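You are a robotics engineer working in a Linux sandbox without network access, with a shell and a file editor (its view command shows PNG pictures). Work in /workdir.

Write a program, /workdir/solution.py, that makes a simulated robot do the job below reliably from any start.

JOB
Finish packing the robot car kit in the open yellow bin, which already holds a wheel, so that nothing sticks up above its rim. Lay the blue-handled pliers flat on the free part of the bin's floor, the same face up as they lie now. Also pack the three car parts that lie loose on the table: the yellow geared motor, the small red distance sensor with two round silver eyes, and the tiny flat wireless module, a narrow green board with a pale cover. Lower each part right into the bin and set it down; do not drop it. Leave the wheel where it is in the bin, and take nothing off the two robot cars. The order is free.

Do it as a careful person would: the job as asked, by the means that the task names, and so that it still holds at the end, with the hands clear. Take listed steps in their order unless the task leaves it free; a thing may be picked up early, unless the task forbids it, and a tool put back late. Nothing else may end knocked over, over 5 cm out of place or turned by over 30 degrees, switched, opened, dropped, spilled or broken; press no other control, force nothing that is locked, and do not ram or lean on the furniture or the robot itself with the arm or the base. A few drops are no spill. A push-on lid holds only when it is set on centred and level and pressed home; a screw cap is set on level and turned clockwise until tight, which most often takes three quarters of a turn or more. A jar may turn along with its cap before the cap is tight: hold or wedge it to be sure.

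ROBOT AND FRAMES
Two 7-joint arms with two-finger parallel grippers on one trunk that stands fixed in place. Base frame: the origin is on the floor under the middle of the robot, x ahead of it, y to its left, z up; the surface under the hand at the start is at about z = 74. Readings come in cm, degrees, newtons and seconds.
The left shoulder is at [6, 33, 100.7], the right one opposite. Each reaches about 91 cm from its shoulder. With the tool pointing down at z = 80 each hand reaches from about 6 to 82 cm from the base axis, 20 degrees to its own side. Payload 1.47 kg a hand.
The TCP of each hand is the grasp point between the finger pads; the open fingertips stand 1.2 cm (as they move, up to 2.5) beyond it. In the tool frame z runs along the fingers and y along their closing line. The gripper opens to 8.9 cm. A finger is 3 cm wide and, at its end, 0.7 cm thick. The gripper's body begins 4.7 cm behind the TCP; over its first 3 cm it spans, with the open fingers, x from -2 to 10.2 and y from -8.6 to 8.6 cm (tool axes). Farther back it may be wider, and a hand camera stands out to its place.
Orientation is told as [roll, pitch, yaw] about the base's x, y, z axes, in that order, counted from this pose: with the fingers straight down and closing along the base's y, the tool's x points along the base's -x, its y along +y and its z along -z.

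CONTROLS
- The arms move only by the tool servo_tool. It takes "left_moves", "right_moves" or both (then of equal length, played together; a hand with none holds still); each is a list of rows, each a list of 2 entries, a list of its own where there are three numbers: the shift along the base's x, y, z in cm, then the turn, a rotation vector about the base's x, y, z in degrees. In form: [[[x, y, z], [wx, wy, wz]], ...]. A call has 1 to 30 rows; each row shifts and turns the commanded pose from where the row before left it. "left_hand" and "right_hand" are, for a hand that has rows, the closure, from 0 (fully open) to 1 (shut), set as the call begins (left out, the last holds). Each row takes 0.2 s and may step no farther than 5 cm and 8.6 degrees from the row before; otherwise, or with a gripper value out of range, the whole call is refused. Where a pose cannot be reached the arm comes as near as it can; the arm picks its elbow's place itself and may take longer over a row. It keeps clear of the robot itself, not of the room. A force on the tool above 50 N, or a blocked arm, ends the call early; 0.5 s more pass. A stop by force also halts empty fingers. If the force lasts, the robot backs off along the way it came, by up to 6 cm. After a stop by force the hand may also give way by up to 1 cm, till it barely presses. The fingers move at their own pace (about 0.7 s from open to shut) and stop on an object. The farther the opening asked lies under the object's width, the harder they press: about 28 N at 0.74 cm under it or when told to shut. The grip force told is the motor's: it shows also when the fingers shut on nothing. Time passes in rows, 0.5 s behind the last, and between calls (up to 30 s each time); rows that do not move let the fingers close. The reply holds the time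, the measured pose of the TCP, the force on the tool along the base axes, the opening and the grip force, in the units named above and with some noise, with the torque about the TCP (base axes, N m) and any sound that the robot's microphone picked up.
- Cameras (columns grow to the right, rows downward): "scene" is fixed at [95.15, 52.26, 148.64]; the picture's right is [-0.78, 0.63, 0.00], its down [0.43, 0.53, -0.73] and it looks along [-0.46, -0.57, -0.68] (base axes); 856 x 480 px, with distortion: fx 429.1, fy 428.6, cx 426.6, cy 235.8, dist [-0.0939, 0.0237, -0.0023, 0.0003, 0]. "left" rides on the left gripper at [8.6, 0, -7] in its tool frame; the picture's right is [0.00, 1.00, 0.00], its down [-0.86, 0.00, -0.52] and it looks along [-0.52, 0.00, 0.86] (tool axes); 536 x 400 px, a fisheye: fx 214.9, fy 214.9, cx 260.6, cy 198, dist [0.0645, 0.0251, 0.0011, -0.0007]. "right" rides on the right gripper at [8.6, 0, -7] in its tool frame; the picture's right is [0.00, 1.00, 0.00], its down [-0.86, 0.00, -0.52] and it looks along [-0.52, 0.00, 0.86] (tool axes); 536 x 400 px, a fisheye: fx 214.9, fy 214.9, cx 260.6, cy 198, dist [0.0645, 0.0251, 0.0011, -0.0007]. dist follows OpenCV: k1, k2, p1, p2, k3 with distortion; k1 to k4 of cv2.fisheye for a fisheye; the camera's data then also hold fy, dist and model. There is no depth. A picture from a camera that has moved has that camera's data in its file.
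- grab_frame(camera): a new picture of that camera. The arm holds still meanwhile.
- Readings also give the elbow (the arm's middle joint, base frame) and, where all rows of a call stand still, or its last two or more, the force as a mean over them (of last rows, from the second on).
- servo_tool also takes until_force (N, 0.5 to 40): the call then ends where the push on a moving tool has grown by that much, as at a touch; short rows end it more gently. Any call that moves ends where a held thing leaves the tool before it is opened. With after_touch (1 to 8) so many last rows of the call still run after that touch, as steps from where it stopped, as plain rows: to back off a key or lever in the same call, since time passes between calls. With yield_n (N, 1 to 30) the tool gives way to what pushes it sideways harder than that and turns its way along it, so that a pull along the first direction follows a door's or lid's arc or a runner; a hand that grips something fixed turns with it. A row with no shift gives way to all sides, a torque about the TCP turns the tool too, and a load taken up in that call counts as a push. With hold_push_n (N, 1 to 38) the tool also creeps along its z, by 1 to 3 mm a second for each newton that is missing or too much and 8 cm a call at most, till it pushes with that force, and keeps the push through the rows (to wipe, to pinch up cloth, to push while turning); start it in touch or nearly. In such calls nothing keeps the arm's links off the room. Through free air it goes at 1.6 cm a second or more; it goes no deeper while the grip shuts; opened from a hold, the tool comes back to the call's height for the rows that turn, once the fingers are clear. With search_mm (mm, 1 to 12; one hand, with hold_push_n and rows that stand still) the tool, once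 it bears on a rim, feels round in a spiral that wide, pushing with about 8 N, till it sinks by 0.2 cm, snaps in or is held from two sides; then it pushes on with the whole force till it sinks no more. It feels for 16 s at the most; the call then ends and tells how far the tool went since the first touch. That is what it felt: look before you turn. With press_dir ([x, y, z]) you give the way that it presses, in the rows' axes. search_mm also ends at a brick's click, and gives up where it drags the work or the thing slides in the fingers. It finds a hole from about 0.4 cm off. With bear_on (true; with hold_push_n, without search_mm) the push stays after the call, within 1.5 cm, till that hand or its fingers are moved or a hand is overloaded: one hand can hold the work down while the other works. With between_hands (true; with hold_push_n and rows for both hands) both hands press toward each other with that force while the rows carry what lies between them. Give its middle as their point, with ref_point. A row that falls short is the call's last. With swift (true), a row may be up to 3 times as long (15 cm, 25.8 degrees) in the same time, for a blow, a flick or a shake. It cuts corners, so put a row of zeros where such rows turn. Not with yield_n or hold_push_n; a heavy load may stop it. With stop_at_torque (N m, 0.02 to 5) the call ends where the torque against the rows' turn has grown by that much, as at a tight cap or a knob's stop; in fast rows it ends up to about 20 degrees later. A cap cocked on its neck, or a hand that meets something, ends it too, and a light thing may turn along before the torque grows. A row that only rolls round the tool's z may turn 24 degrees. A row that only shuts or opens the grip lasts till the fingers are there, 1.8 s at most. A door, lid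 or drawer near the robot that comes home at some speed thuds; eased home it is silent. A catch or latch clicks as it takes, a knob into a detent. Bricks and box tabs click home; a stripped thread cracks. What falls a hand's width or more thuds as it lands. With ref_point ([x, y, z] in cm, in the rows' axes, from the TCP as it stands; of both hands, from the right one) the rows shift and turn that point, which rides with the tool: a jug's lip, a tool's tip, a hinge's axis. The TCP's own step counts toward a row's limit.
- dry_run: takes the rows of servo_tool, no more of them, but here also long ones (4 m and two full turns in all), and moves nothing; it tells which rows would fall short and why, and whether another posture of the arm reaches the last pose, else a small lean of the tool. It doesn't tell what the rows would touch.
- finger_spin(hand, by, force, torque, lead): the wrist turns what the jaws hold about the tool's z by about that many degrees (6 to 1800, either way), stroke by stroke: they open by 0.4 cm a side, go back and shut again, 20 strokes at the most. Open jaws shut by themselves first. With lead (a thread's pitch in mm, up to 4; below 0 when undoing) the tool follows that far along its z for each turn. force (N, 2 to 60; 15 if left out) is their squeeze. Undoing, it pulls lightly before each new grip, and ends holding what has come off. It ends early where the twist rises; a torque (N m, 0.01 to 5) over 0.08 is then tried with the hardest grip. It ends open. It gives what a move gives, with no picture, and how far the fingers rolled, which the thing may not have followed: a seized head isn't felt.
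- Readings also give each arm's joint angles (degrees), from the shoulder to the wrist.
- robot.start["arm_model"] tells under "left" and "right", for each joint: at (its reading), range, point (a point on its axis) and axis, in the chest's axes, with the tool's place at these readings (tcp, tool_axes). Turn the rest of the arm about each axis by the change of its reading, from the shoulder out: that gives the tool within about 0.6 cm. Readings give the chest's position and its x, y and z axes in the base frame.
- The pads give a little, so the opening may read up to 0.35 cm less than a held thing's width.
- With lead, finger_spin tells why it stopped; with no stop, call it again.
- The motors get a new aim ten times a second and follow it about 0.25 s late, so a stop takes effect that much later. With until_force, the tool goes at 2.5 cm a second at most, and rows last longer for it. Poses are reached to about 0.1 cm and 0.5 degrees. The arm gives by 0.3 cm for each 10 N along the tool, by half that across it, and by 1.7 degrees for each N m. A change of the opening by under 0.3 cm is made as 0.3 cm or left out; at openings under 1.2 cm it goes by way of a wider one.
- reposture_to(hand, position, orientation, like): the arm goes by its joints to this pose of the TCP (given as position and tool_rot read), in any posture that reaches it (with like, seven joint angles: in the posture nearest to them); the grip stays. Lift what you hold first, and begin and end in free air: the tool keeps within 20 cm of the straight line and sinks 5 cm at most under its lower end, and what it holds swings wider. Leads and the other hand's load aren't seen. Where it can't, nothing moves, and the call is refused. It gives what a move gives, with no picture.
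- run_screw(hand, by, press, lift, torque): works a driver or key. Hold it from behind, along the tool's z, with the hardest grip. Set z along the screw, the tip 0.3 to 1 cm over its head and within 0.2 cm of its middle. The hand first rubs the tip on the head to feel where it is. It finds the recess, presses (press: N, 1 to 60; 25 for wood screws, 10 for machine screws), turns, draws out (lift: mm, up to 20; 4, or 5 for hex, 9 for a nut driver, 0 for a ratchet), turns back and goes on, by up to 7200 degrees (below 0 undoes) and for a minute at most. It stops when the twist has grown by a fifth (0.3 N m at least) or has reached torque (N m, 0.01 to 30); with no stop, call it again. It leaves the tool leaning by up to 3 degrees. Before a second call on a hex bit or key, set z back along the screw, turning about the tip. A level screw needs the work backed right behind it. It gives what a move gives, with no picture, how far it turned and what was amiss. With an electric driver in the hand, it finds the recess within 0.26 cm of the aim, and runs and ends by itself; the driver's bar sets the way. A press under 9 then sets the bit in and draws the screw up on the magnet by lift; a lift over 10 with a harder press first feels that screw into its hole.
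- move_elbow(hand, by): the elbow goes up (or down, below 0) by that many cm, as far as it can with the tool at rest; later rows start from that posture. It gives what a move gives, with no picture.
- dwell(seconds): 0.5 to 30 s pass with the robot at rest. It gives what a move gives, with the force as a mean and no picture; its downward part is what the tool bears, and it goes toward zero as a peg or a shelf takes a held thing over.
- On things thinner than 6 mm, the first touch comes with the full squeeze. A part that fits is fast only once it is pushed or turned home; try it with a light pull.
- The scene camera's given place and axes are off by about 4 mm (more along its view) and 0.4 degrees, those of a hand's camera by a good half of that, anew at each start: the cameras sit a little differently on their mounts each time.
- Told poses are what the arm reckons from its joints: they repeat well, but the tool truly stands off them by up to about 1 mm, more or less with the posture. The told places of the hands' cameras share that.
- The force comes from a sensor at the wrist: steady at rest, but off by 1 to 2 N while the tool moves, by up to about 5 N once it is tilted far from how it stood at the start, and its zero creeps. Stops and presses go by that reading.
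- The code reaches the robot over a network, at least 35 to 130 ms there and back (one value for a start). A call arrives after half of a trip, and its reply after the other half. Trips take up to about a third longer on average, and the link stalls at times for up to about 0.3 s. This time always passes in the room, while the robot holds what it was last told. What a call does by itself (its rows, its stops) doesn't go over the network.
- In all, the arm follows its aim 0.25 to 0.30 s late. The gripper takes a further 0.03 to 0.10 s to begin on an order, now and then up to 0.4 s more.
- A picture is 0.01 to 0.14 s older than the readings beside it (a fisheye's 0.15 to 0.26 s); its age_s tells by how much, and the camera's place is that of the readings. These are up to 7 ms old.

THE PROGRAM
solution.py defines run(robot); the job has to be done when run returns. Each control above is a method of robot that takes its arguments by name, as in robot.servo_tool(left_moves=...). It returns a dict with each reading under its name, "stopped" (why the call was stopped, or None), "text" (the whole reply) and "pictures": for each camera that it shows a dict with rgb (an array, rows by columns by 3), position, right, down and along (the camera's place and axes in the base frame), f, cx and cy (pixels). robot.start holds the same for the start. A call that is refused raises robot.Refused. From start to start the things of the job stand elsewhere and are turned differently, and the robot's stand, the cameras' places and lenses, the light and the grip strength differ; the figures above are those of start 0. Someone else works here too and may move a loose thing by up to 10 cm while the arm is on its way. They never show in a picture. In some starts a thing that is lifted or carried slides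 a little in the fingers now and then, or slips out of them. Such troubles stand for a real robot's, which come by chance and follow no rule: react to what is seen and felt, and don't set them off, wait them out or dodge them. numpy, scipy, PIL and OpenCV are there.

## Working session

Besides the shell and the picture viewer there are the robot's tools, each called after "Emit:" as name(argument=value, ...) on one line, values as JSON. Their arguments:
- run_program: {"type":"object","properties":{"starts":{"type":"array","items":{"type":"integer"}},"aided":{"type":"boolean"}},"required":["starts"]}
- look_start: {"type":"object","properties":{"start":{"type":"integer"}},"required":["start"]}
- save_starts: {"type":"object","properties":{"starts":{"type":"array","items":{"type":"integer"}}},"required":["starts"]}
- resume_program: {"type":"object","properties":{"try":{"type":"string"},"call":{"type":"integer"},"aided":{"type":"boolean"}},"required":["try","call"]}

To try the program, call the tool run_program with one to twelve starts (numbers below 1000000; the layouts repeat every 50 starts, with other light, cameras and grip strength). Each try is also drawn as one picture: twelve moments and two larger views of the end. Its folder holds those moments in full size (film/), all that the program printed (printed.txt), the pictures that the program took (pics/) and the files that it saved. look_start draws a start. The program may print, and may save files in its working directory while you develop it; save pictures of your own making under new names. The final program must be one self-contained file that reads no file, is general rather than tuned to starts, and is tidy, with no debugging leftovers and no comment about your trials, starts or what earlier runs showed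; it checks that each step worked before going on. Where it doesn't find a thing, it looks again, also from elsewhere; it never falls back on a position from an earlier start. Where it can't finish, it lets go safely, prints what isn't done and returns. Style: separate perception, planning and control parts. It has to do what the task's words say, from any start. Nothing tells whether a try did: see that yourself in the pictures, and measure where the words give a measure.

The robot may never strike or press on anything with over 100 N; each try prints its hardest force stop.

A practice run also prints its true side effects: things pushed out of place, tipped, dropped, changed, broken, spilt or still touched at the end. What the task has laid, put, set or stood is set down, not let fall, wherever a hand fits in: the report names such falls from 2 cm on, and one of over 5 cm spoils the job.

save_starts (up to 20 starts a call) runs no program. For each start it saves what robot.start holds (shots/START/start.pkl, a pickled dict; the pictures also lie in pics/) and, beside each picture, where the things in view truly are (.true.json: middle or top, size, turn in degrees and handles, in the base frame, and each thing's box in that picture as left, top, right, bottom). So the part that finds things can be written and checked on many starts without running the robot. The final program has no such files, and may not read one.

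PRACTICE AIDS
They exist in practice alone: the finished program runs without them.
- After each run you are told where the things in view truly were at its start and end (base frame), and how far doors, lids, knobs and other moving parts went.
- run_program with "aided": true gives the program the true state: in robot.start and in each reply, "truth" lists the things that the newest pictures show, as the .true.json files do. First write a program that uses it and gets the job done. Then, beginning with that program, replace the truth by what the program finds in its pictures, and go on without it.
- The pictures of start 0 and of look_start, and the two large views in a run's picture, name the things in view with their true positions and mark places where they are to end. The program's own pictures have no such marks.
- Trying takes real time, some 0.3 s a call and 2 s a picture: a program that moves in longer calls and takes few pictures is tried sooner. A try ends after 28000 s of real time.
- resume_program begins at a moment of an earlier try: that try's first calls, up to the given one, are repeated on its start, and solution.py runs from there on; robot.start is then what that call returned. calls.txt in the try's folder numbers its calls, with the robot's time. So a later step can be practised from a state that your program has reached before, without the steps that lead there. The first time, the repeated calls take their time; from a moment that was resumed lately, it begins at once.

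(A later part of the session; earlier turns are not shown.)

View /workdir/pics/ends.png

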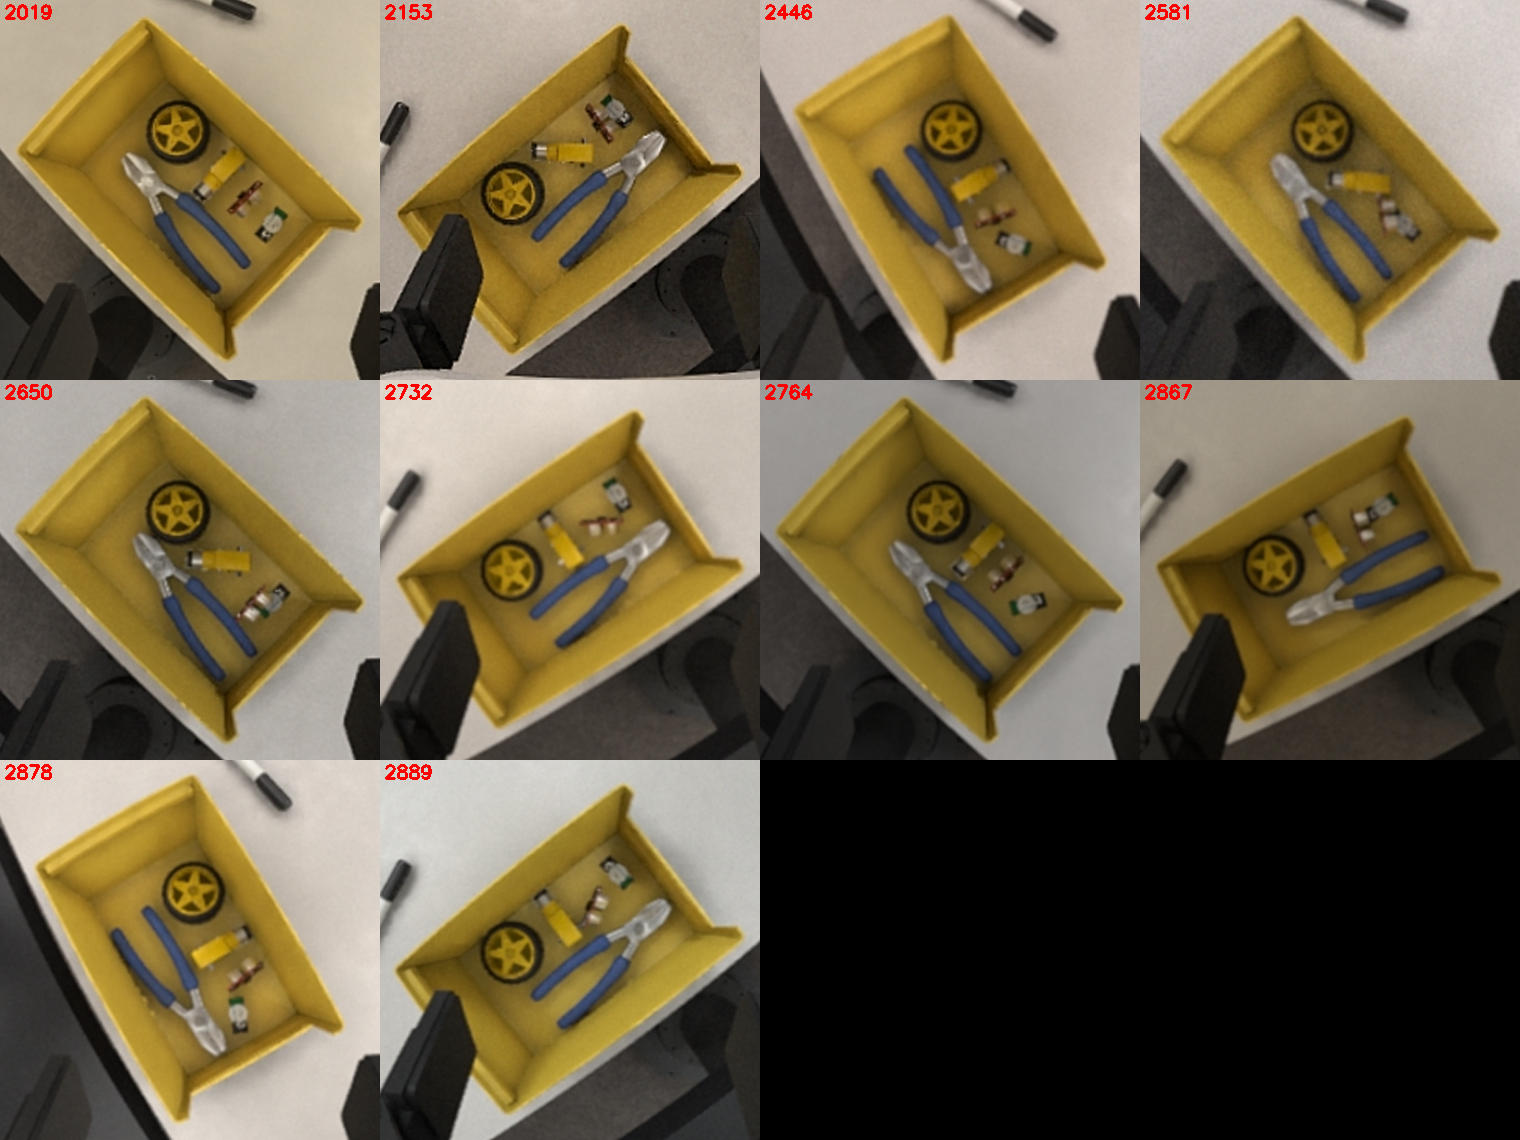

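Emit:
run_program(starts=[2201,2307,2415,2521,2626,2729,2848])

```text
start 2201: the program ran to its end; ended at 612 s after 333 calls; force stops 0; side effects: none; picture: runs/078_start2201/film.png
truly, at the start (base frame, cm): pliers middle [55.8, 16.2, 74.8], turned 180.0 degrees; parts bin top [31.0, 15.0, 74.4], turned 0.0 degrees; wireless module middle [79.6, 14.2, 74.3], turned 12.0 degrees; parts bin middle [31.0, 15.0, 80.2], turned 0.0 degrees; geared motor middle [37.5, -11.6, 75.1], turned 157.0 degrees; distance sensor middle [61.4, 0.4, 74.9], turned 161.0 degrees; empty tape core middle [48.5, -10.5, 74.9], turned -90.0 degrees; spare wheel middle [34.4, 20.5, 75.6], turned -90.0 degrees; tester plunger middle [52.5, -17.3, 75.9], slid to -0.0 (shut 0.0, open 0.8); insulating tape middle [54.0, -4.0, 74.9], turned -90.0 degrees; battery tester middle [52.5, -21.5, 75.3], turned -90.0 degrees
truly, at the end (base frame, cm): pliers middle [28.6, 13.4, 75.2], turned 85.0 degrees; parts bin top [31.0, 15.0, 74.4], turned 0.0 degrees; wireless module middle [33.1, 7.0, 74.8], turned 74.0 degrees; parts bin middle [31.0, 15.0, 80.2], turned 0.0 degrees; geared motor middle [34.2, 6.9, 75.9], turned 88.0 degrees; distance sensor middle [34.7, 10.8, 75.3], turned -7.0 degrees; sponge middle [38.5, -59.0, 75.6]; cross screwdriver middle [47.5, 48.0, 75.5], turned -78.0 degrees; alkaline battery middle [50.5, -45.4, 75.1], turned 0.0 degrees; rechargeable battery middle [50.5, -40.0, 75.1], turned 0.0 degrees; alkaline battery middle [51.1, -42.7, 75.1], turned 0.0 degrees; blue battery tray middle [50.5, -40.0, 75.1], turned -90.0 degrees; spare wheel middle [34.4, 20.5, 75.6], turned -90.0 degrees; rechargeable battery middle [51.1, -37.3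, 75.1], turned 0.0 degrees; marker pen middle [48.0, 31.0, 74.9], turned -70.0 degrees; rechargeable battery middle [50.5, -34.6, 75.1], turned 0.0 degrees
truly, parts that move: tester plunger slides from 0 (shut) to 8 (open) mm: -0 at the start, -0 to -0 on the way, -0 at the end; sprung charger contact slides from 0 (shut) to 3 (open) mm: -0 at the start, -0 to -0 on the way, -0 at the end; test wheel turns from 0 (shut) to 360 (open) degrees: -0 at the start, -0 to -0 on the way, -0 at the end; voltage dial turns from 0 (shut) to 270 (open) degrees: 0 at the start, 0 to 0 on the way, 0 at the end; supply switch turns from -12 (shut) to 12 (open) degrees: -12 at the start, -12 to -12 on the way, -12 at the end; station switch turns from -12 (shut) to 12 (open) degrees: -12 at the start, -12 to -12 on the way, -12 at the end; temperature dial turns from 0 (shut) to 270 (open) degrees: 0 at the start, 0 to 0 on the way, 0 at the end; drive wheel turns from 0 (shut) to 360 (open) degrees: -0 at the start, -0 to -0 on the way, -0 at the end
Everything is packed.

start 2307: the program ran to its end; ended at 779 s after 424 calls; force stops 0; side effects: none; picture: runs/078_start2307/film.png
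truly, at the start (base frame, cm): pliers middle [54.6, 12.1, 74.8], turned -1.0 degrees; parts bin top [31.0, 15.0, 74.4], turned 0.0 degrees; wireless module middle [75.8, 18.4, 74.3], turned 10.0 degrees; parts bin middle [31.0, 15.0, 80.2], turned 0.0 degrees; geared motor middle [35.1, -17.1, 75.1], turned -50.0 degrees; distance sensor middle [61.5, -14.4, 74.9], turned -67.0 degrees; spare wheel middle [34.4, 20.5, 75.6], turned -90.0 degrees; marker pen middle [48.0, 31.0, 74.9], turned -70.0 degrees; empty tape core middle [48.5, -10.5, 74.9], turned -90.0 degrees; tester plunger middle [52.5, -17.3, 75.9], slid to -0.0 (shut 0.0, open 0.8)
truly, at the end (base frame, cm): pliers middle [27.1, 13.3, 75.2], turned -86.0 degrees; parts bin top [31.0, 15.0, 74.4], turned 0.0 degrees; wireless module middle [34.4, 6.7, 74.7], turned -160.0 degrees; parts bin middle [31.0, 15.0, 80.2], turned 0.0 degrees; geared motor middle [34.0, 14.3, 75.5], turned 90.0 degrees; distance sensor middle [34.3, 10.5, 75.3], turned -4.0 degrees; sponge middle [38.5, -59.0, 75.6]; cross screwdriver middle [47.5, 48.0, 75.5], turned -78.0 degrees; alkaline battery middle [50.5, -45.4, 75.1], turned 0.0 degrees; rechargeable battery middle [50.5, -40.0, 75.1], turned 0.0 degrees; alkaline battery middle [51.1, -42.7, 75.1], turned 0.0 degrees; blue battery tray middle [50.5, -40.0, 75.1], turned -90.0 degrees; rechargeable battery middle [51.1, -37.3, 75.1], turned 0.0 degrees; spare wheel middle [34.4, 20.5, 75.6], turned -90.0 degrees; rechargeable battery middle [50.5, -34.6, 75.1], turned 0.0 degrees; marker pen middle [48.0, 31.0, 74.9], turned -70.0 degrees
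truly, parts that move: tester plunger slides from 0 (shut) to 8 (open) mm: -0 at the start, -0 to -0 on the way, -0 at the end; test wheel turns from 0 (shut) to 360 (open) degrees: -0 at the start, -0 to -0 on the way, -0 at the end; voltage dial turns from 0 (shut) to 270 (open) degrees: 0 at the start, 0 to 0 on the way, 0 at the end; supply switch turns from -12 (shut) to 12 (open) degrees: -12 at the start, -12 to -12 on the way, -12 at the end; station switch turns from -12 (shut) to 12 (open) degrees: -12 at the start, -12 to -12 on the way, -12 at the end; temperature dial turns from 0 (shut) to 270 (open) degrees: 0 at the start, 0 to 0 on the way, 0 at the end; caster wheel turns from 0 (shut) to 360 (open) degrees: 2.8 at the start, 2.8 to 2.8 on the way, 2.8 at the end; upload button slides from 0 (shut) to 1 (open) mm: -0 at the start, -0 to -0 on the way, -0 at the end
Everything is packed.

start 2415: the program ran to its end; ended at 767 s after 421 calls; force stops 0; side effects: none; picture: runs/078_start2415/film.png
truly, at the start (base frame, cm): pliers middle [52.2, 9.1, 74.8], turned -49.0 degrees; parts bin top [31.0, 15.0, 74.4], turned 0.0 degrees; wireless module middle [81.4, 11.9, 74.3], turned 153.0 degrees; parts bin middle [31.0, 15.0, 80.2], turned 0.0 degrees; geared motor middle [29.4, -20.4, 75.1], turned -42.0 degrees; distance sensor middle [62.3, -4.3, 74.9], turned 109.0 degrees; spare wheel middle [34.4, 20.5, 75.6], turned -90.0 degrees; marker pen middle [48.0, 31.0, 74.9], turned -70.0 degrees; empty tape core middle [48.5, -10.5, 74.9], turned -90.0 degrees
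truly, at the end (base frame, cm): pliers middle [27.4, 13.3, 75.2], turned -86.0 degrees; parts bin top [31.0, 15.0, 74.4], turned 0.0 degrees; wireless module middle [33.1, 8.5, 74.7], turned 60.0 degrees; parts bin middle [31.0, 15.0, 80.2], turned 0.0 degrees; geared motor middle [34.4, 13.7, 75.5], turned 138.0 degrees; distance sensor middle [34.9, 6.3, 75.3], turned 168.0 degrees; sponge middle [38.5, -59.0, 75.6]; cross screwdriver middle [47.5, 48.0, 75.5], turned -78.0 degrees; alkaline battery middle [50.5, -45.4, 75.1], turned 0.0 degrees; rechargeable battery middle [50.5, -40.0, 75.1], turned 0.0 degrees; alkaline battery middle [51.1, -42.7, 75.1], turned 0.0 degrees; blue battery tray middle [50.5, -40.0, 75.1], turned -90.0 degrees; rechargeable battery middle [51.1, -37.3, 75.1], turned 0.0 degrees; spare wheel middle [34.4, 20.5, 75.6], turned -90.0 degrees; rechargeable battery middle [50.5, -34.6, 75.1], turned 0.0 degrees; marker pen middle [48.0, 31.0, 74.9], turned -70.0 degrees
truly, parts that move: tester plunger slides from 0 (shut) to 8 (open) mm: -0 at the start, -0 to -0 on the way, -0 at the end; test wheel turns from 0 (shut) to 360 (open) degrees: -0 at the start, -0 to -0 on the way, -0 at the end; voltage dial turns from 0 (shut) to 270 (open) degrees: 0 at the start, 0 to 0 on the way, 0 at the end; supply switch turns from -12 (shut) to 12 (open) degrees: -12 at the start, -12 to -12 on the way, -12 at the end; station switch turns from -12 (shut) to 12 (open) degrees: -12 at the start, -12 to -12 on the way, -12 at the end; temperature dial turns from 0 (shut) to 270 (open) degrees: 0 at the start, 0 to 0 on the way, 0 at the end; run button slides from 0 (shut) to 2 (open) mm: -0 at the start, -0 to -0 on the way, -0 at the end;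 caster fork turns from 0 (shut) to 360 (open) degrees: -0.3 at the start, -0.3 to 0 on the way, 0 at the end
wireless module: the fingers closed to 0.0 cm
Everything is packed.

start 2521: the program ran to its end; ended at 633 s after 371 calls; force stops 0; side effects: none; picture: runs/078_start2521/film.png
truly, at the start (base frame, cm): pliers middle [55.5, 16.7, 74.8], turned 21.0 degrees; parts bin top [31.0, 15.0, 74.4], turned 0.0 degrees; wireless module middle [81.7, 10.1, 74.3], turned 23.0 degrees; parts bin middle [31.0, 15.0, 80.2], turned 0.0 degrees; geared motor middle [36.7, -29.0, 75.1], turned -165.0 degrees; distance sensor middle [61.9, -0.8, 74.9], turned 144.0 degrees; spare wheel middle [34.4, 20.5, 75.6], turned -90.0 degrees; empty tape core middle [48.5, -10.5, 74.9], turned -90.0 degrees; tester plunger middle [52.5, -17.3, 75.9], slid to -0.0 (shut 0.0, open 0.8); marker pen middle [48.0, 31.0, 74.9], turned -70.0 degrees; battery tester middle [52.5, -21.5, 75.3], turned -90.0 degrees; insulating tape middle [54.0, -4.0, 74.9], turned -90.0 degrees
truly, at the end (base frame, cm): pliers middle [27.4, 13.3, 75.2], turned -85.0 degrees; parts bin top [31.0, 15.0, 74.4], turned 0.0 degrees; wireless module middle [33.1, 7.0, 74.7], turned 75.0 degrees; parts bin middle [31.0, 15.0, 80.2], turned 0.0 degrees; geared motor middle [34.4, 14.2, 75.5], turned 90.0 degrees; distance sensor middle [34.6, 10.9, 75.3], turned -4.0 degrees; sponge middle [38.5, -59.0, 75.6]; cross screwdriver middle [47.5, 48.0, 75.5], turned -78.0 degrees; alkaline battery middle [50.5, -45.4, 75.1], turned 0.0 degrees; rechargeable battery middle [50.5, -40.0, 75.1], turned 0.0 degrees; alkaline battery middle [51.1, -42.7, 75.1], turned 0.0 degrees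; blue battery tray middle [50.5, -40.0, 75.1], turned -90.0 degrees; rechargeable battery middle [51.1, -37.3, 75.1], turned 0.0 degrees; spare wheel middle [34.4, 20.5, 75.6], turned -90.0 degrees; rechargeable battery middle [50.5, -34.6, 75.1], turned 0.0 degrees; marker pen middle [48.0, 31.0, 74.9], turned -70.0 degrees
truly, parts that move: tester plunger slides from 0 (shut) to 8 (open) mm: -0 at the start, -0 to -0 on the way, -0 at the end; test wheel turns from 0 (shut) to 360 (open) degrees: -0 at the start, -0 to -0 on the way, -0 at the end; voltage dial turns from 0 (shut) to 270 (open) degrees: 0 at the start, 0 to 0 on the way, 0 at the end; supply switch turns from -12 (shut) to 12 (open) degrees: -12 at the start, -12 to -12 on the way, -12 at the end; station switch turns from -12 (shut) to 12 (open) degrees: -12 at the start, -12 to -12 on the way, -12 at the end; temperature dial turns from 0 (shut) to 270 (open) degrees: 0 at the start, 0 to 0 on the way, 0 at the end; drive wheel turns from 0 (shut) to 360 (open) degrees: -0 at the start, -0 to -0 on the way, -0 at the end; caster wheel turns from 0 (shut) to 360 (open) degrees: 2.8 at the start, -0 to 2.9 on the way, 2.9 at the end
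Everything is packed.

start 2626: the program ran to its end; ended at 1034 s after 523 calls; force stops 0; side effects: none; picture: runs/078_start2626/film.png
truly, at the start (base frame, cm): pliers middle [65.2, 1.8, 74.8], turned -86.0 degrees; parts bin top [51.0, 5.0, 74.4], turned 0.0 degrees; wireless module middle [83.7, -3.9, 74.3], turned -76.0 degrees; parts bin middle [51.0, 5.0, 80.2], turned 0.0 degrees; geared motor middle [42.0, -11.9, 75.1], turned -90.0 degrees; distance sensor middle [88.0, 5.0, 74.9], turned 75.0 degrees; spare wheel middle [54.4, 10.5, 75.6], turned -90.0 degrees
truly, at the end (base frame, cm): pliers middle [47.4, 3.4, 75.2], turned -85.0 degrees; parts bin top [51.0, 5.0, 74.4], turned 0.0 degrees; wireless module middle [53.4, -1.6, 74.7], turned -118.0 degrees; parts bin middle [51.0, 5.0, 80.2], turned 0.0 degrees; geared motor middle [54.2, 4.1, 75.5], turned -129.0 degrees; distance sensor middle [52.6, 0.0, 75.5], turned 56.0 degrees; kitchen scale tare button middle [47.4, 63.5, 75.9], slid to -0.0 (shut 0.0, open 0.2)
truly, parts that move: kitchen scale tare button slides from 0 (shut) to 2 (open) mm: -0 at the start, -0 to -0 on the way, -0 at the end; tester plunger slides from 0 (shut) to 8 (open) mm: -0 at the start, -0 to -0 on the way, -0 at the end; test wheel turns from 0 (shut) to 360 (open) degrees: -0 at the start, -0 to -0 on the way, -0 at the end; drive wheel turns from 0 (shut) to 360 (open) degrees: -0 at the start, -0 to -0 on the way, -0 at the end; upload button slides from 0 (shut) to 1 (open) mm: -0 at the start, -0 to -0 on the way, -0 at the end; caster wheel turns from 0 (shut) to 360 (open) degrees: 2.8 at the start, 2.8 to 2.8 on the way, 2.8 at the end
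Everything is packed.

start 2729: the program ran to its end; ended at 883 s after 475 calls; force stops 0; side effects: none; picture: runs/078_start2729/film.png
truly, at the start (base frame, cm): pliers middle [60.0, 8.4, 74.8], turned 41.0 degrees; parts bin top [41.0, 15.0, 74.4], turned 0.0 degrees; wireless module middle [88.4, 6.0, 74.3], turned -72.0 degrees; parts bin middle [41.0, 15.0, 80.2], turned 0.0 degrees; geared motor middle [36.3, -10.0, 75.1], turned 5.0 degrees; distance sensor middle [71.5, -9.1, 74.9], turned -63.0 degrees; empty tape core middle [58.5, -10.5, 74.9], turned -90.0 degrees; tester plunger middle [62.5, -17.3, 75.9], slid to -0.0 (shut 0.0, open 0.8); insulating tape middle [64.0, -4.0, 74.9], turned -90.0 degrees; spare wheel middle [44.4, 20.5, 75.6], turned -90.0 degrees; battery tester middle [62.5, -21.5, 75.3], turned -90.0 degrees
truly, at the end (base frame, cm): pliers middle [37.6, 13.4, 75.2], turned -83.0 degrees; parts bin top [41.0, 15.0, 74.4], turned 0.0 degrees; wireless module middle [40.8, 8.0, 74.7], turned 164.0 degrees; parts bin middle [41.0, 15.0, 80.2], turned 0.0 degrees; geared motor middle [44.4, 14.2, 75.5], turned 90.0 degrees; distance sensor middle [44.8, 10.9, 75.3], turned -4.0 degrees; sponge middle [48.5, -59.0, 75.6]
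truly, parts that move: tester plunger slides from 0 (shut) to 8 (open) mm: -0 at the start, -0 to -0 on the way, -0 at the end; test wheel turns from 0 (shut) to 360 (open) degrees: -0 at the start, -0 to -0 on the way, -0 at the end; voltage dial turns from 0 (shut) to 270 (open) degrees: 0 at the start, 0 to 0 on the way, 0 at the end; supply switch turns from -12 (shut) to 12 (open) degrees: -12 at the start, -12 to -12 on the way, -12 at the end; drive wheel turns from 0 (shut) to 360 (open) degrees: -0 at the start, -0 to -0 on the way, -0 at the end; caster fork turns from 0 (shut) to 360 (open) degrees: -0.3 at the start, -0.3 to 0 on the way, -0.3 at the end; caster wheel turns from 0 (shut) to 360 (open) degrees: 2.8 at the start, -0 to 2.8 on the way, 2.8 at the end; upload button slides from 0 (shut) to 1 (open) mm: -0 at the start, -0 to -0 on the way, -0 at the end
pliers: reposture_to was refused: it found no way there; nothing moved
Everything is packed.

start 2848: the program ran to its end; ended at 992 s after 582 calls; force stops 0; side effects: none; picture: runs/078_start2848/film.png
truly, at the start (base frame, cm): pliers middle [52.8, 9.0, 74.8], turned 178.0 degrees; parts bin top [31.0, 15.0, 74.4], turned 0.0 degrees; wireless module middle [81.8, 24.3, 74.3], turned -10.0 degrees; parts bin middle [31.0, 15.0, 80.2], turned 0.0 degrees; geared motor middle [37.2, -6.6, 75.1], turned -135.0 degrees; distance sensor middle [62.1, -18.5, 74.9], turned -79.0 degrees; empty tape core middle [48.5, -10.5, 74.9], turned -90.0 degrees; spare wheel middle [34.4, 20.5, 75.6], turned -90.0 degrees; tester plunger middle [52.5, -17.3, 75.9], slid to -0.0 (shut 0.0, open 0.8); insulating tape middle [54.0, -4.0, 74.9], turned -90.0 degrees; battery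 tester middle [52.5, -21.5, 75.3], turned -90.0 degrees; marker pen middle [48.0, 31.0, 74.9], turned -70.0 degrees; rechargeable battery middle [50.5, -34.6, 75.1], turned 0.0 degrees
truly, at the end (base frame, cm): pliers middle [27.5, 13.3, 75.2], turned -85.0 degrees; parts bin top [31.0, 15.0, 74.4], turned 0.0 degrees; wireless module middle [33.0, 6.8, 74.7], turned -44.0 degrees; parts bin middle [31.0, 15.0, 80.2], turned 0.0 degrees; geared motor middle [34.2, 14.8, 75.5], turned 90.0 degrees; distance sensor middle [34.3, 11.2, 75.3], turned 177.0 degrees; sponge middle [38.5, -59.0, 75.6]; cross screwdriver middle [47.5, 48.0, 75.5], turned -78.0 degrees; alkaline battery middle [50.5, -45.4, 75.1], turned 0.0 degrees; rechargeable battery middle [50.5, -40.0, 75.1], turned 0.0 degrees; alkaline battery middle [51.1, -42.7, 75.1], turned 0.0 degrees; marker pen middle [46.1, 30.7, 74.8], turned -80.0 degrees; blue battery tray middle [50.5, -40.0, 75.1], turned -90.0 degrees; spare wheel middle [34.4, 20.9, 75.6], turned -90.0 degrees; rechargeable battery middle [51.1, -37.3, 75.1], turned 0.0 degrees; rechargeable battery middle [50.5, -34.6, 75.1], turned 0.0 degrees
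truly, parts that move: tester plunger slides from 0 (shut) to 8 (open) mm: -0 at the start, -0 to -0 on the way, -0 at the end; test wheel turns from 0 (shut) to 360 (open) degrees: -0 at the start, -0 to -0 on the way, -0 at the end; voltage dial turns from 0 (shut) to 270 (open) degrees: 0 at the start, 0 to 0 on the way, 0 at the end; supply switch turns from -12 (shut) to 12 (open) degrees: -12 at the start, -12 to -12 on the way, -12 at the end; station switch turns from -12 (shut) to 12 (open) degrees: -12 at the start, -12 to -12 on the way, -12 at the end; temperature dial turns from 0 (shut) to 270 (open) degrees: 0 at the start, 0 to 0 on the way, 0 at the end; run button slides from 0 (shut) to 2 (open) mm: -0 at the start, -0 to -0 on the way, -0 at the end; caster wheel turns from 0 (shut) to 360 (open) degrees: 2.8 at the start, -14.3 to 2.8 on the way, -13 at the end
distance sensor: it does not lie as it did
Everything is packed.
```

```bash
cd /workdir; cmp solution.py bak/final_076.py && echo same; python3 - <<'E'
import glob,cv2,numpy as np
ims=[]
for d in sorted(glob.glob('/workdir/runs/078_*')):
    f=[p for p in sorted(glob.glob(d+'/pics/*.png'),key=lambda p:int(p.split('/')[-1].split('_')[0])) if 'scene' not in p][-1]
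    im=cv2.imread(f); hsv=cv2.cvtColor(im,cv2.COLOR_BGR2HSV)
    m=((hsv[...,0]>15)&(hsv[...,0]<35)&(hsv[...,1]>120)).astype(np.uint8)
    n,l,st,c=cv2.connectedComponentsWithStats(m); k=1+np.argmax(st[1:,4]); x,y,w,h=st[k,:4]
    cx,cy=x+w/2,y+h/2; R=max(w,h)*0.55; z=190/R
    o=cv2.warpAffine(im,np.array([[z,0,190-cx*z],[0,z,190-cy*z]]),(380,380),flags=cv2.INTER_CUBIC)
    cv2.putText(o,d[-4:],(4,18),0,.6,(0,0,255),2); ims.append(o)
while len(ims)%4: ims.append(ims[0]*0)
cv2.imwrite('/workdir/pics/ends.png',np.vstack([np.hstack(ims[i:i+4]) for i in range(0,len(ims),4)]))
E
```

```text
same
```

View /workdir/pics/ends.png

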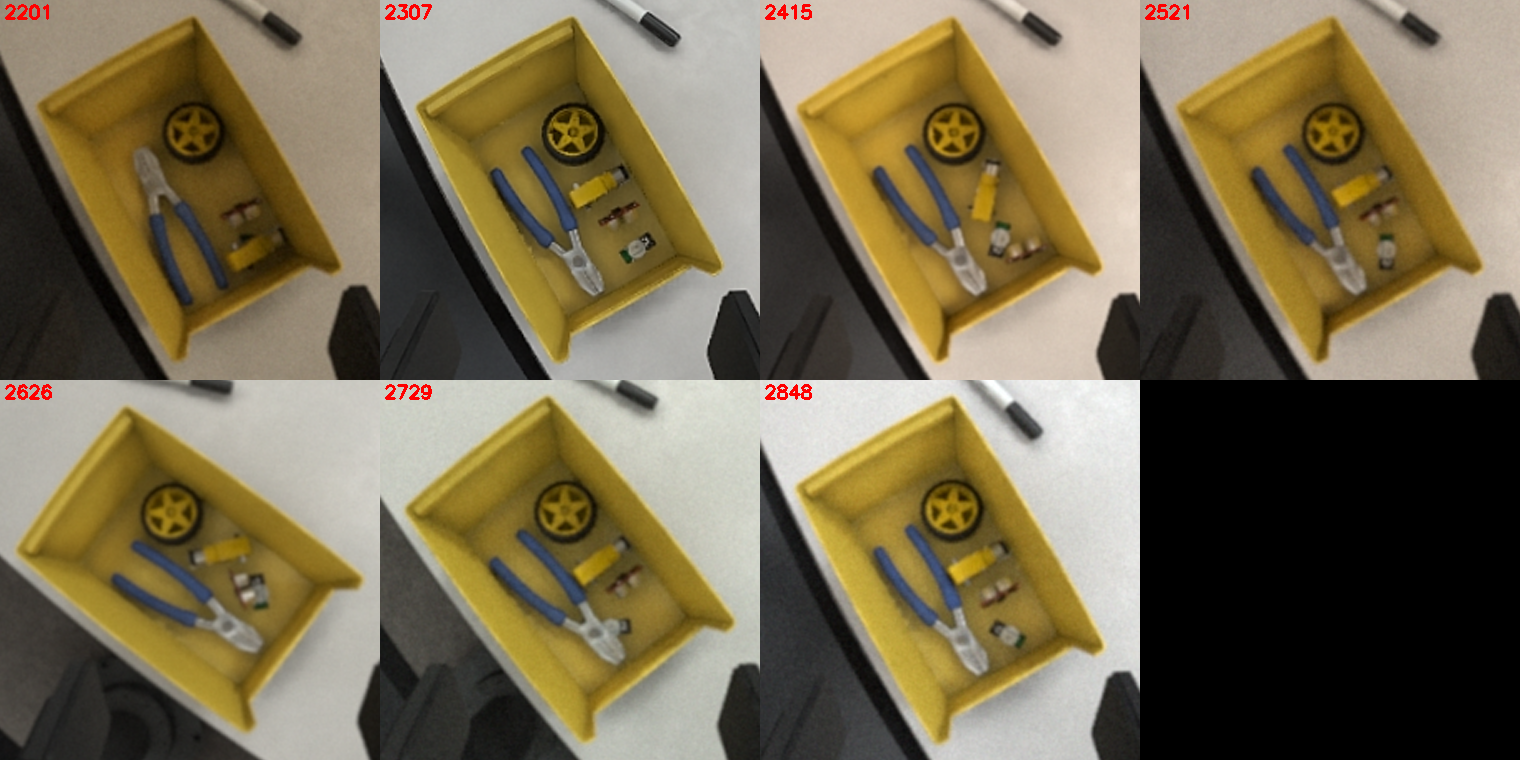

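```bash
cd /workdir; python3 - <<'E'
import glob,cv2,numpy as np
ims=[]
d='/workdir/runs/078_start2729'
F=[p for p in sorted(glob.glob(d+'/pics/*.png'),key=lambda p:int(p.split('/')[-1].split('_')[0])) if 'scene' not in p][-16:]
for f in F:
    im=cv2.imread(f); hsv=cv2.cvtColor(im,cv2.COLOR_BGR2HSV)
    m=((hsv[...,0]>15)&(hsv[...,0]<35)&(hsv[...,1]>120)).astype(np.uint8)
    n,l,st,c=cv2.connectedComponentsWithStats(m); k=1+np.argmax(st[1:,4]); x,y,w,h=st[k,:4]
    if st[k,4]<9000: continue
    cx,cy=x+w/2,y+h/2; R=max(w,h)*0.45; z=250/R
    o=cv2.warpAffine(im,np.array([[z,0,250-cx*z],[0,z,250-cy*z]]),(500,500),flags=cv2.INTER_CUBIC)
    cv2.putText(o,f.split('/')[-1],(4,18),0,.6,(0,0,255),2); ims.append(o)
ims=ims[-9:]
while len(ims)%3: ims.append(ims[0]*0)
cv2.imwrite('/workdir/pics/ends.png',np.vstack([np.hstack(ims[i:i+3]) for i in range(0,len(ims),3)]))
E
grep -n "def lies_clear" -B2 -A16 src/f_space.py; grep -n "def done" -A6 src/f_space.py; grep -n "^PLIERS" -B22 -A14 src/bb_things.py
```

```text
140-        return self.in_bin(point) and from_wheel > WHEEL_RADIUS - 0.5
141-
142:    def lies_clear(self, kind):
143-        """Whether a packed thing lies beside the wheel and the others rather than on them."""
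144-        fixed, packed = self.prisms(self.packed[kind].apply(kind.points()), kind)
145-        return min(apart.min() for apart, _ in fixed[-1:] + packed) > -0.55
146-
147-    def done(self, kind):
148-        return kind in self.packed and kind not in self.loose
149-
150-    def prisms(self, places, *without):
151-        """For the bin's walls and wheel, and for what is packed: level distances from places in the bin, and tops."""
152-        def prism(part):
153-            corners = part.pose.apply(lattice(*np.c_[-part.half, part.half]))
154-            axes = turn(bearing(part.pose.axes[:, 0]))
155-            half = np.abs((corners - part.pose.position) @ axes).max(0)
156-            upright = Block(part.colour, Pose(part.pose.position, axes), np.r_[half[:2], 1e3])
157-            return upright.distance(places), corners[:, 2].max()
158-
147:    def done(self, kind):
148-        return kind in self.packed and kind not in self.loose
149-
150-    def prisms(self, places, *without):
151-        """For the bin's walls and wheel, and for what is packed: level distances from places in the bin, and tops."""
152-        def prism(part):
153-            corners = part.pose.apply(lattice(*np.c_[-part.half, part.half]))
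57-    name: str
58-    blocks: list
59-    mark: Mark
60-    sites: list
61-    rolls: tuple
62-    grain: float
63-    sure: float
64-    slot: tuple
65-
66-    @functools.lru_cache(maxsize=None)
67-    def points(self, spacing=0.6):
68-        return np.vstack([part.pose.apply(box_surface(*np.c_[-part.half, part.half], spacing)) for part in self.blocks])
69-
70-    def distance(self, points):
71-        return np.min([part.distance(points) for part in self.blocks], axis=0)
72-
73-    def resting(self, x, y, yaw, roll, floor=TABLE_Z):
74-        """Its pose when it lies on a level surface, rolled about its length."""
75-        axes = turn(yaw, 0, roll)
76-        return Pose(np.array([x, y, floor - (self.points(20.0) @ axes[2]).min()]), axes)
77-
78-
79:PLIERS = Kind(
80-    name="pliers",
81-    blocks=[part for side in (1, -1) for part in (
82-        bar("blue", (-8.5, 2.0 * side), (-2.6, 2.0 * side), 1.25, 1.3),
83-        bar("blue", (-2.6, 2.0 * side), (1.5, 1.4 * side), 1.3, 1.3),
84-        bar("metal", (1.5, 1.35 * side), (3.8, 0.5 * side), 0.8, 0.9))]
85-    + [block("metal", (3.5, 6.2), (-1.15, 1.15), (-0.8, 0.5)), block("metal", (6.2, 8.6), (-0.65, 0.65), (-0.4, 0.4))],
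86-    mark=Mark("blue", [(-3.5, 1.9, 0), (-3.5, -1.9, 0), (-3.5, 0, 0)], (4.0, 45.0)),
87-    sites=[Site((along, out * side, 0), (splay * side, 1, 0), 1.44, cost, (0, -side, 0), least_tilt)
88-           for side in (1, -1) for along, out, splay, cost, least_tilt in (
89-               (-2.0, 1.92, 0.1, 0.0, -90.0), (-3.2, 1.92, 0.1, 0.4, -90.0), (-5.3, 2.0, 0.0, 2.5, 55.0))],
90-    rolls=(0,), grain=0.25, sure=0.77, slot=(-1.0, 0.0))
91-HINGE = np.array([5.0, 0.0, 0.0])
92-MOTOR = Kind(
93-    name="geared motor",
```

View /workdir/pics/ends.png

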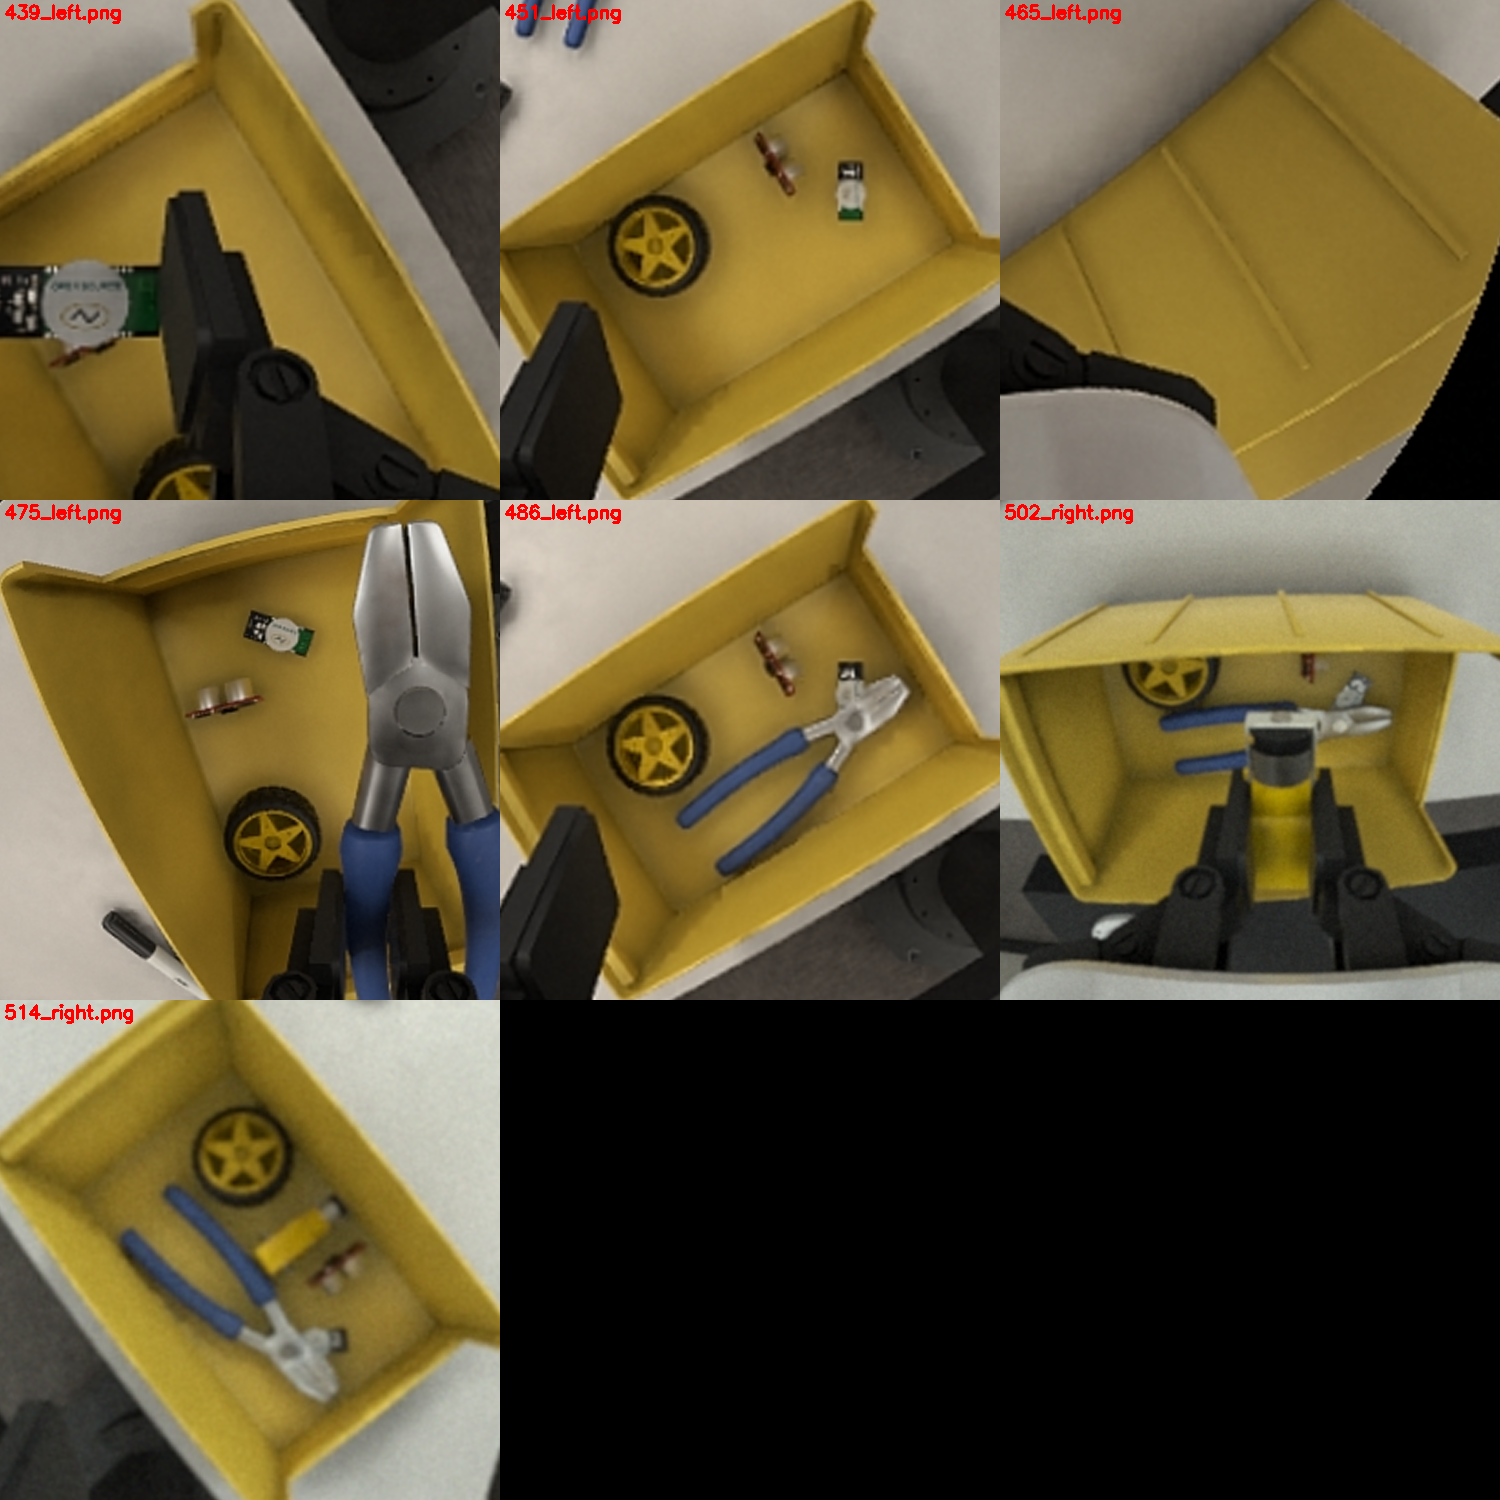

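```bash
cd /workdir; sed -n 128,345p src/g_plan.py
```

```text
def open_sides(obstacles, place):
    """Places well apart on the robot's side of a place, those first from where a low camera sees it most freely."""
    def hidden(side):
        return np.maximum(0, 1.0 - obstacles(np.linspace(place, side + 17 * UP, 40))).sum()

    sides = [place - reach * heading(angle) for reach in (21, 14) for angle in range(-80, 81, 16)]
    chosen = []
    for side in sorted(sides, key=hidden):
        if all(np.linalg.norm(side - other) > 6.5 for other in chosen):
            chosen.append(side)
    return chosen


@dataclass
class Load:
    """A thing in the fingers: its pose in the tool frame, and its own axis that pointed up as it lay."""
    kind: Kind
    site: Site
    held: Pose
    width: float
    up: np.ndarray

    @property
    def points(self):
        return np.vstack([hand_points(round(self.width, 1)), self.held.apply(self.kind.points(0.9))])

    def sighting(self, tool):
        return Sighting(self.kind, tool @ self.held, 0.0)

    def free_side_rise(self, tool):
        return np.degrees(np.arcsin((tool.axes @ self.held.axes @ self.site.free_side)[2]))

    def cradled(self, tool, rise=CRADLE_ROLL):
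        """The tool rolled so that gravity draws the pliers shut."""
        if self.site.free_side is None:
            return tool
        length = np.cross(tool.axes @ self.held.axes @ self.site.free_side, UP)
        roll = length / np.linalg.norm(length) * (rise - self.free_side_rise(tool))
        return Pose(tool.position, Rotation.from_rotvec(roll, degrees=True).as_matrix() @ tool.axes)


@dataclass
class Grasp:
    """A way to pinch a thing: at which site, from which side and how the tool is turned there."""
    kind: Kind
    site: Site
    flip: int
    skew: float
    tilt: float
    lean: float
    play: float

    @property
    def opening(self):
        skew, height = np.radians(abs(self.skew)), np.ptp(self.kind.points(20.0)[:, 2]) + 0.2
        pad_length = min(3.0, 2 * height / max(abs(np.sin(np.radians(2 * self.tilt))), 0.01))
        return min(self.site.width / np.cos(skew) + pad_length * np.tan(skew) + 2 * self.play, FULL_OPENING)

    def tool_pose(self, thing):
        """Fingertips just above the surface, with the low part of the pads about the site."""
        corners = thing.apply(self.kind.points(20.0))
        axes = tool_axes(bearing(thing.axes @ self.site.across) + 90 * self.flip + self.skew, self.tilt, self.lean)
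        tip = tip_reach(self.site.width)
        pad = lattice(steps(-1.5, 1.5, 0.25), [0], steps(tip - 3, tip, 0.1)) @ axes.T
        middle = pad[pad[:, 2] - pad[:, 2].min() < np.ptp(corners[:, 2]) - 0.2].mean(0)
        tips = lattice([-1.5, 1.5], np.array([-1, 1]) * (self.opening / 2 + 0.7), [tip])
        return at_height(Pose(thing.apply(self.site.point) - middle, axes), tips, corners[:, 2].min() + TIP_GAP)

    def load(self, thing):
        """How the thing sits in the fingers once the pads have squared it up."""
        local = self.tool_pose(thing).inverse() @ thing
        point, across = local.apply(self.site.point), local.axes @ self.site.across
        if self.kind is not PLIERS:
            axes = Rotation.align_vectors([[0, np.sign(across[1]), 0]], [across])[0].as_matrix() @ local.axes
            local = Pose(point - axes @ self.site.point, axes)
        up = np.eye(3)[np.argmax(np.abs(thing.axes[2]))]
        up = up * np.sign(thing.axes[2] @ up)
        return Load(self.kind, self.site, local.shifted([0, -point[1], 0]), self.site.width, up)

    def approach(self, thing):
        """The tool's poses along its fingers, from the stand-off down to where its last, vertical descent begins."""
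        low = self.tool_pose(thing).shifted(UP * LAST_DESCENT)
        return [low.shifted(-low.axes[:, 2] * back) for back in steps(STAND_OFF, 0.0, 1.2)]

    def same_way(self, other):
        return self.site is other.site and self.flip == other.flip and abs(self.tilt - other.tilt) < 15

    def awkwardness(self):
        return (self.site.cost + (self.tilt / 25) ** 2 * 0.5 + abs(self.skew) / 20 + abs(self.lean) / 30
                + 0.6 * (1.0 - self.play) * (self.kind is not PLIERS))


def grasp_choices(kind, thing):
    """All ways to pinch a thing. Pads that meet it much aslant would squeeze it out."""
    for site in kind.sites:
        slant = np.degrees(np.arcsin(np.clip((thing.axes @ site.across)[2], -1, 1)))
        lengthwise = site.width > 3
        skews = (0,) if kind is PLIERS else (0, -10, 10, -18, 18) if lengthwise else (0, -15, 15, -30, 30, -42, 42)
        tilts = (0, -10, 10, -20, 20, -30, 30, 40, 48, 55, 61)
        leans = (0,) if kind is MODULE or lengthwise else (0, -10, 10, -20, 20)
        plays = (0.55,) if kind is PLIERS else (1.0, 0.5)
        for flip, skew, tilt, lean, play in itertools.product((1, -1), skews, tilts, leans, plays):
            if abs(slant + flip * lean) < 28 and not (skew and lean) and tilt >= site.least_tilt:
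                yield Grasp(kind, site, flip, skew, tilt, lean, play)


def grasp_room(grasp, thing, obstacles):
    """The least clearance of the hand on its way down to the grasp."""
    pose = grasp.tool_pose(thing)
    if lowest(pose, BODY_POINTS) < TABLE_Z + 0.8:
        return -1.0
    return clearance(obstacles, grasp.approach(thing) + [pose], hand_points(round(grasp.opening, 1)))


def crowding(room):
    return 2.4 * max(0.0, 1.2 - room) ** 2 + 0.25 * max(0.0, 3.0 - room)


class FloorPlan:
    """Finds where in the bin, and with the hand turned how, a held thing can be set down from above."""
    CELL = 0.25
    LOW = np.array([-24.0, -28.0, 0.0])
    HIGH = np.array([24.0, 28.0, 14.0])

    def __init__(self, scene, kind, slack=0.0):
        self.kind, self.slack = kind, slack
        axes = [steps(low, high, self.CELL) for low, high in zip(self.LOW, self.HIGH)]
        places = lattice(axes[0], axes[1], [0]).reshape(len(axes[0]), -1, 3)
        fixed, packed = scene.prisms(places, kind)
        values = np.minimum(prism_distances(fixed, axes[2]), 1.6 * prism_distances(packed, axes[2]))
        self.values, self.strides = values.ravel(), np.array(values.strides) // values.itemsize
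        self.mirror = np.array([1.0 if scene.wheel[0] >= 0 else -1.0, 1.0])
        self.last = all(other is kind or other in scene.packed for other in KINDS)
        self.shuffle = np.random.default_rng(0).permutation
        self.hand_spots = {}
        self.spots = lattice(steps(-6, 6, 0.25), steps(-10, 9, 0.25), [0])

    def cells(self, points):
        return np.round((points - self.LOW) / self.CELL).astype(int)

    def narrow(self, points, spots, room):
        """Those of the spots where points about the TCP stay clear, and by how much."""
        cells = self.shuffle(self.cells(points[points[:, 2] < self.HIGH[2]]) @ self.strides)
        shifts = np.round(spots / self.CELL).astype(int) @ self.strides
        for group in np.split(cells, [12, 48, 160]):
            if len(group) and len(spots):
                room = np.minimum(room, self.values[shifts[:, None] + group].min(1))
                clear = room > 0.3 - 0.2 * self.slack
                spots, shifts, room = spots[clear], shifts[clear], room[clear]
        return spots, room

    def room_for_hand(self, opening, tilt, lean, level):
        """For each yaw that fits at all: its rotation, the spots and the clearance at each."""
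        key = (opening, tilt, lean, level)
        if key not in self.hand_spots:
            hand = hand_points(opening)
            points = at_height(Pose(np.zeros(3), tool_axes(0, tilt, lean)), hand, level).apply(hand)
            fits = [(rotation, *self.narrow(points @ rotation.T, self.spots, np.inf))
                    for rotation in map(turn, range(0, 360, 10))]
            self.hand_spots[key] = [fit for fit in fits if len(fit[1])]
        return self.hand_spots[key]

    def hindrance(self, points, spots):
        """For each spot, how much a thing with these points about it is in the way of those still to come."""
        if self.last:
            return 0.0
        points, spots = points[:, :2] * self.mirror, spots[:, :2] * self.mirror
        middle = (points.min(0) + points.max(0)) / 2
        if self.kind is PLIERS:
            return 0.7 * np.maximum(0, spots[:, 0] + points[points[:, 1] < middle[1], 0].max() - self.kind.slot[0])
        return np.abs(spots + middle - self.kind.slot) @ [0.3, 0.5]

    def options(self, load, level):
        """Tool poses at touch-down in the bin's frame with their costs, cheapest first."""
        thing, corners = load.held.apply(self.kind.points(0.9)), load.held.apply(self.kind.points(20.0))
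        opening = round(min(load.width + RELEASE_PLAY, FULL_OPENING), 1)
        points, up = np.vstack([thing, hand_points(opening)]), load.held.axes @ load.up
        underside = corners - np.outer(corners @ up - (corners @ up).min(), up)
        found = []
        for tilt, lean in itertools.product(range(-20, 41, 5), range(-25, 26, 5)):
            pose = at_height(Pose(np.zeros(3), tool_axes(0, tilt, lean)), points, level)
            fall = pose.apply(underside)[:, 2].max() - level
            if fall > 1.5 + 0.3 * self.slack or (pose.axes @ up)[2] < np.cos(np.radians(22 + 4 * self.slack)):
                continue
            if load.site.free_side and load.free_side_rise(pose) < 8.0 - 2.0 * self.slack:
                continue
            for rotation, spots, room in self.room_for_hand(opening, tilt, lean, level):
                turned = Pose(np.zeros(3), rotation) @ pose
                spots, room = self.narrow(turned.apply(thing), spots, room)
                if len(spots):
                    costs = (5.0 * np.maximum(0, 0.85 - room) ** 2 + 0.25 * np.maximum(0, 1.5 - room) + 0.4 * fall ** 2
                             + self.hindrance(turned.apply(corners), spots))
                    found.append((float(costs.min()), turned.shifted(spots[np.argmin(costs)])))
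        return sorted(found, key=lambda item: item[0])


def over_bin(pose, points):
    return at_height(pose, points, TABLE_Z + RIM_HEIGHT + 2.5)


def first_reachable(kinematics, obstacles, bin_pose, options, points):
    for cost, pose in options[:40]:
        if all(reaches(kinematics, obstacles, step) for step in (bin_pose @ pose, over_bin(bin_pose @ pose, points))):
            return cost, pose
    return np.inf, None


@dataclass
class Plan:
    """Which hand takes a thing and how; without a target in the bin it first brings it out into the open."""
    hand: str
    grasp: Grasp
    entry: Pose
    target: Pose
    level: float
    cost: float
    strain: float
```

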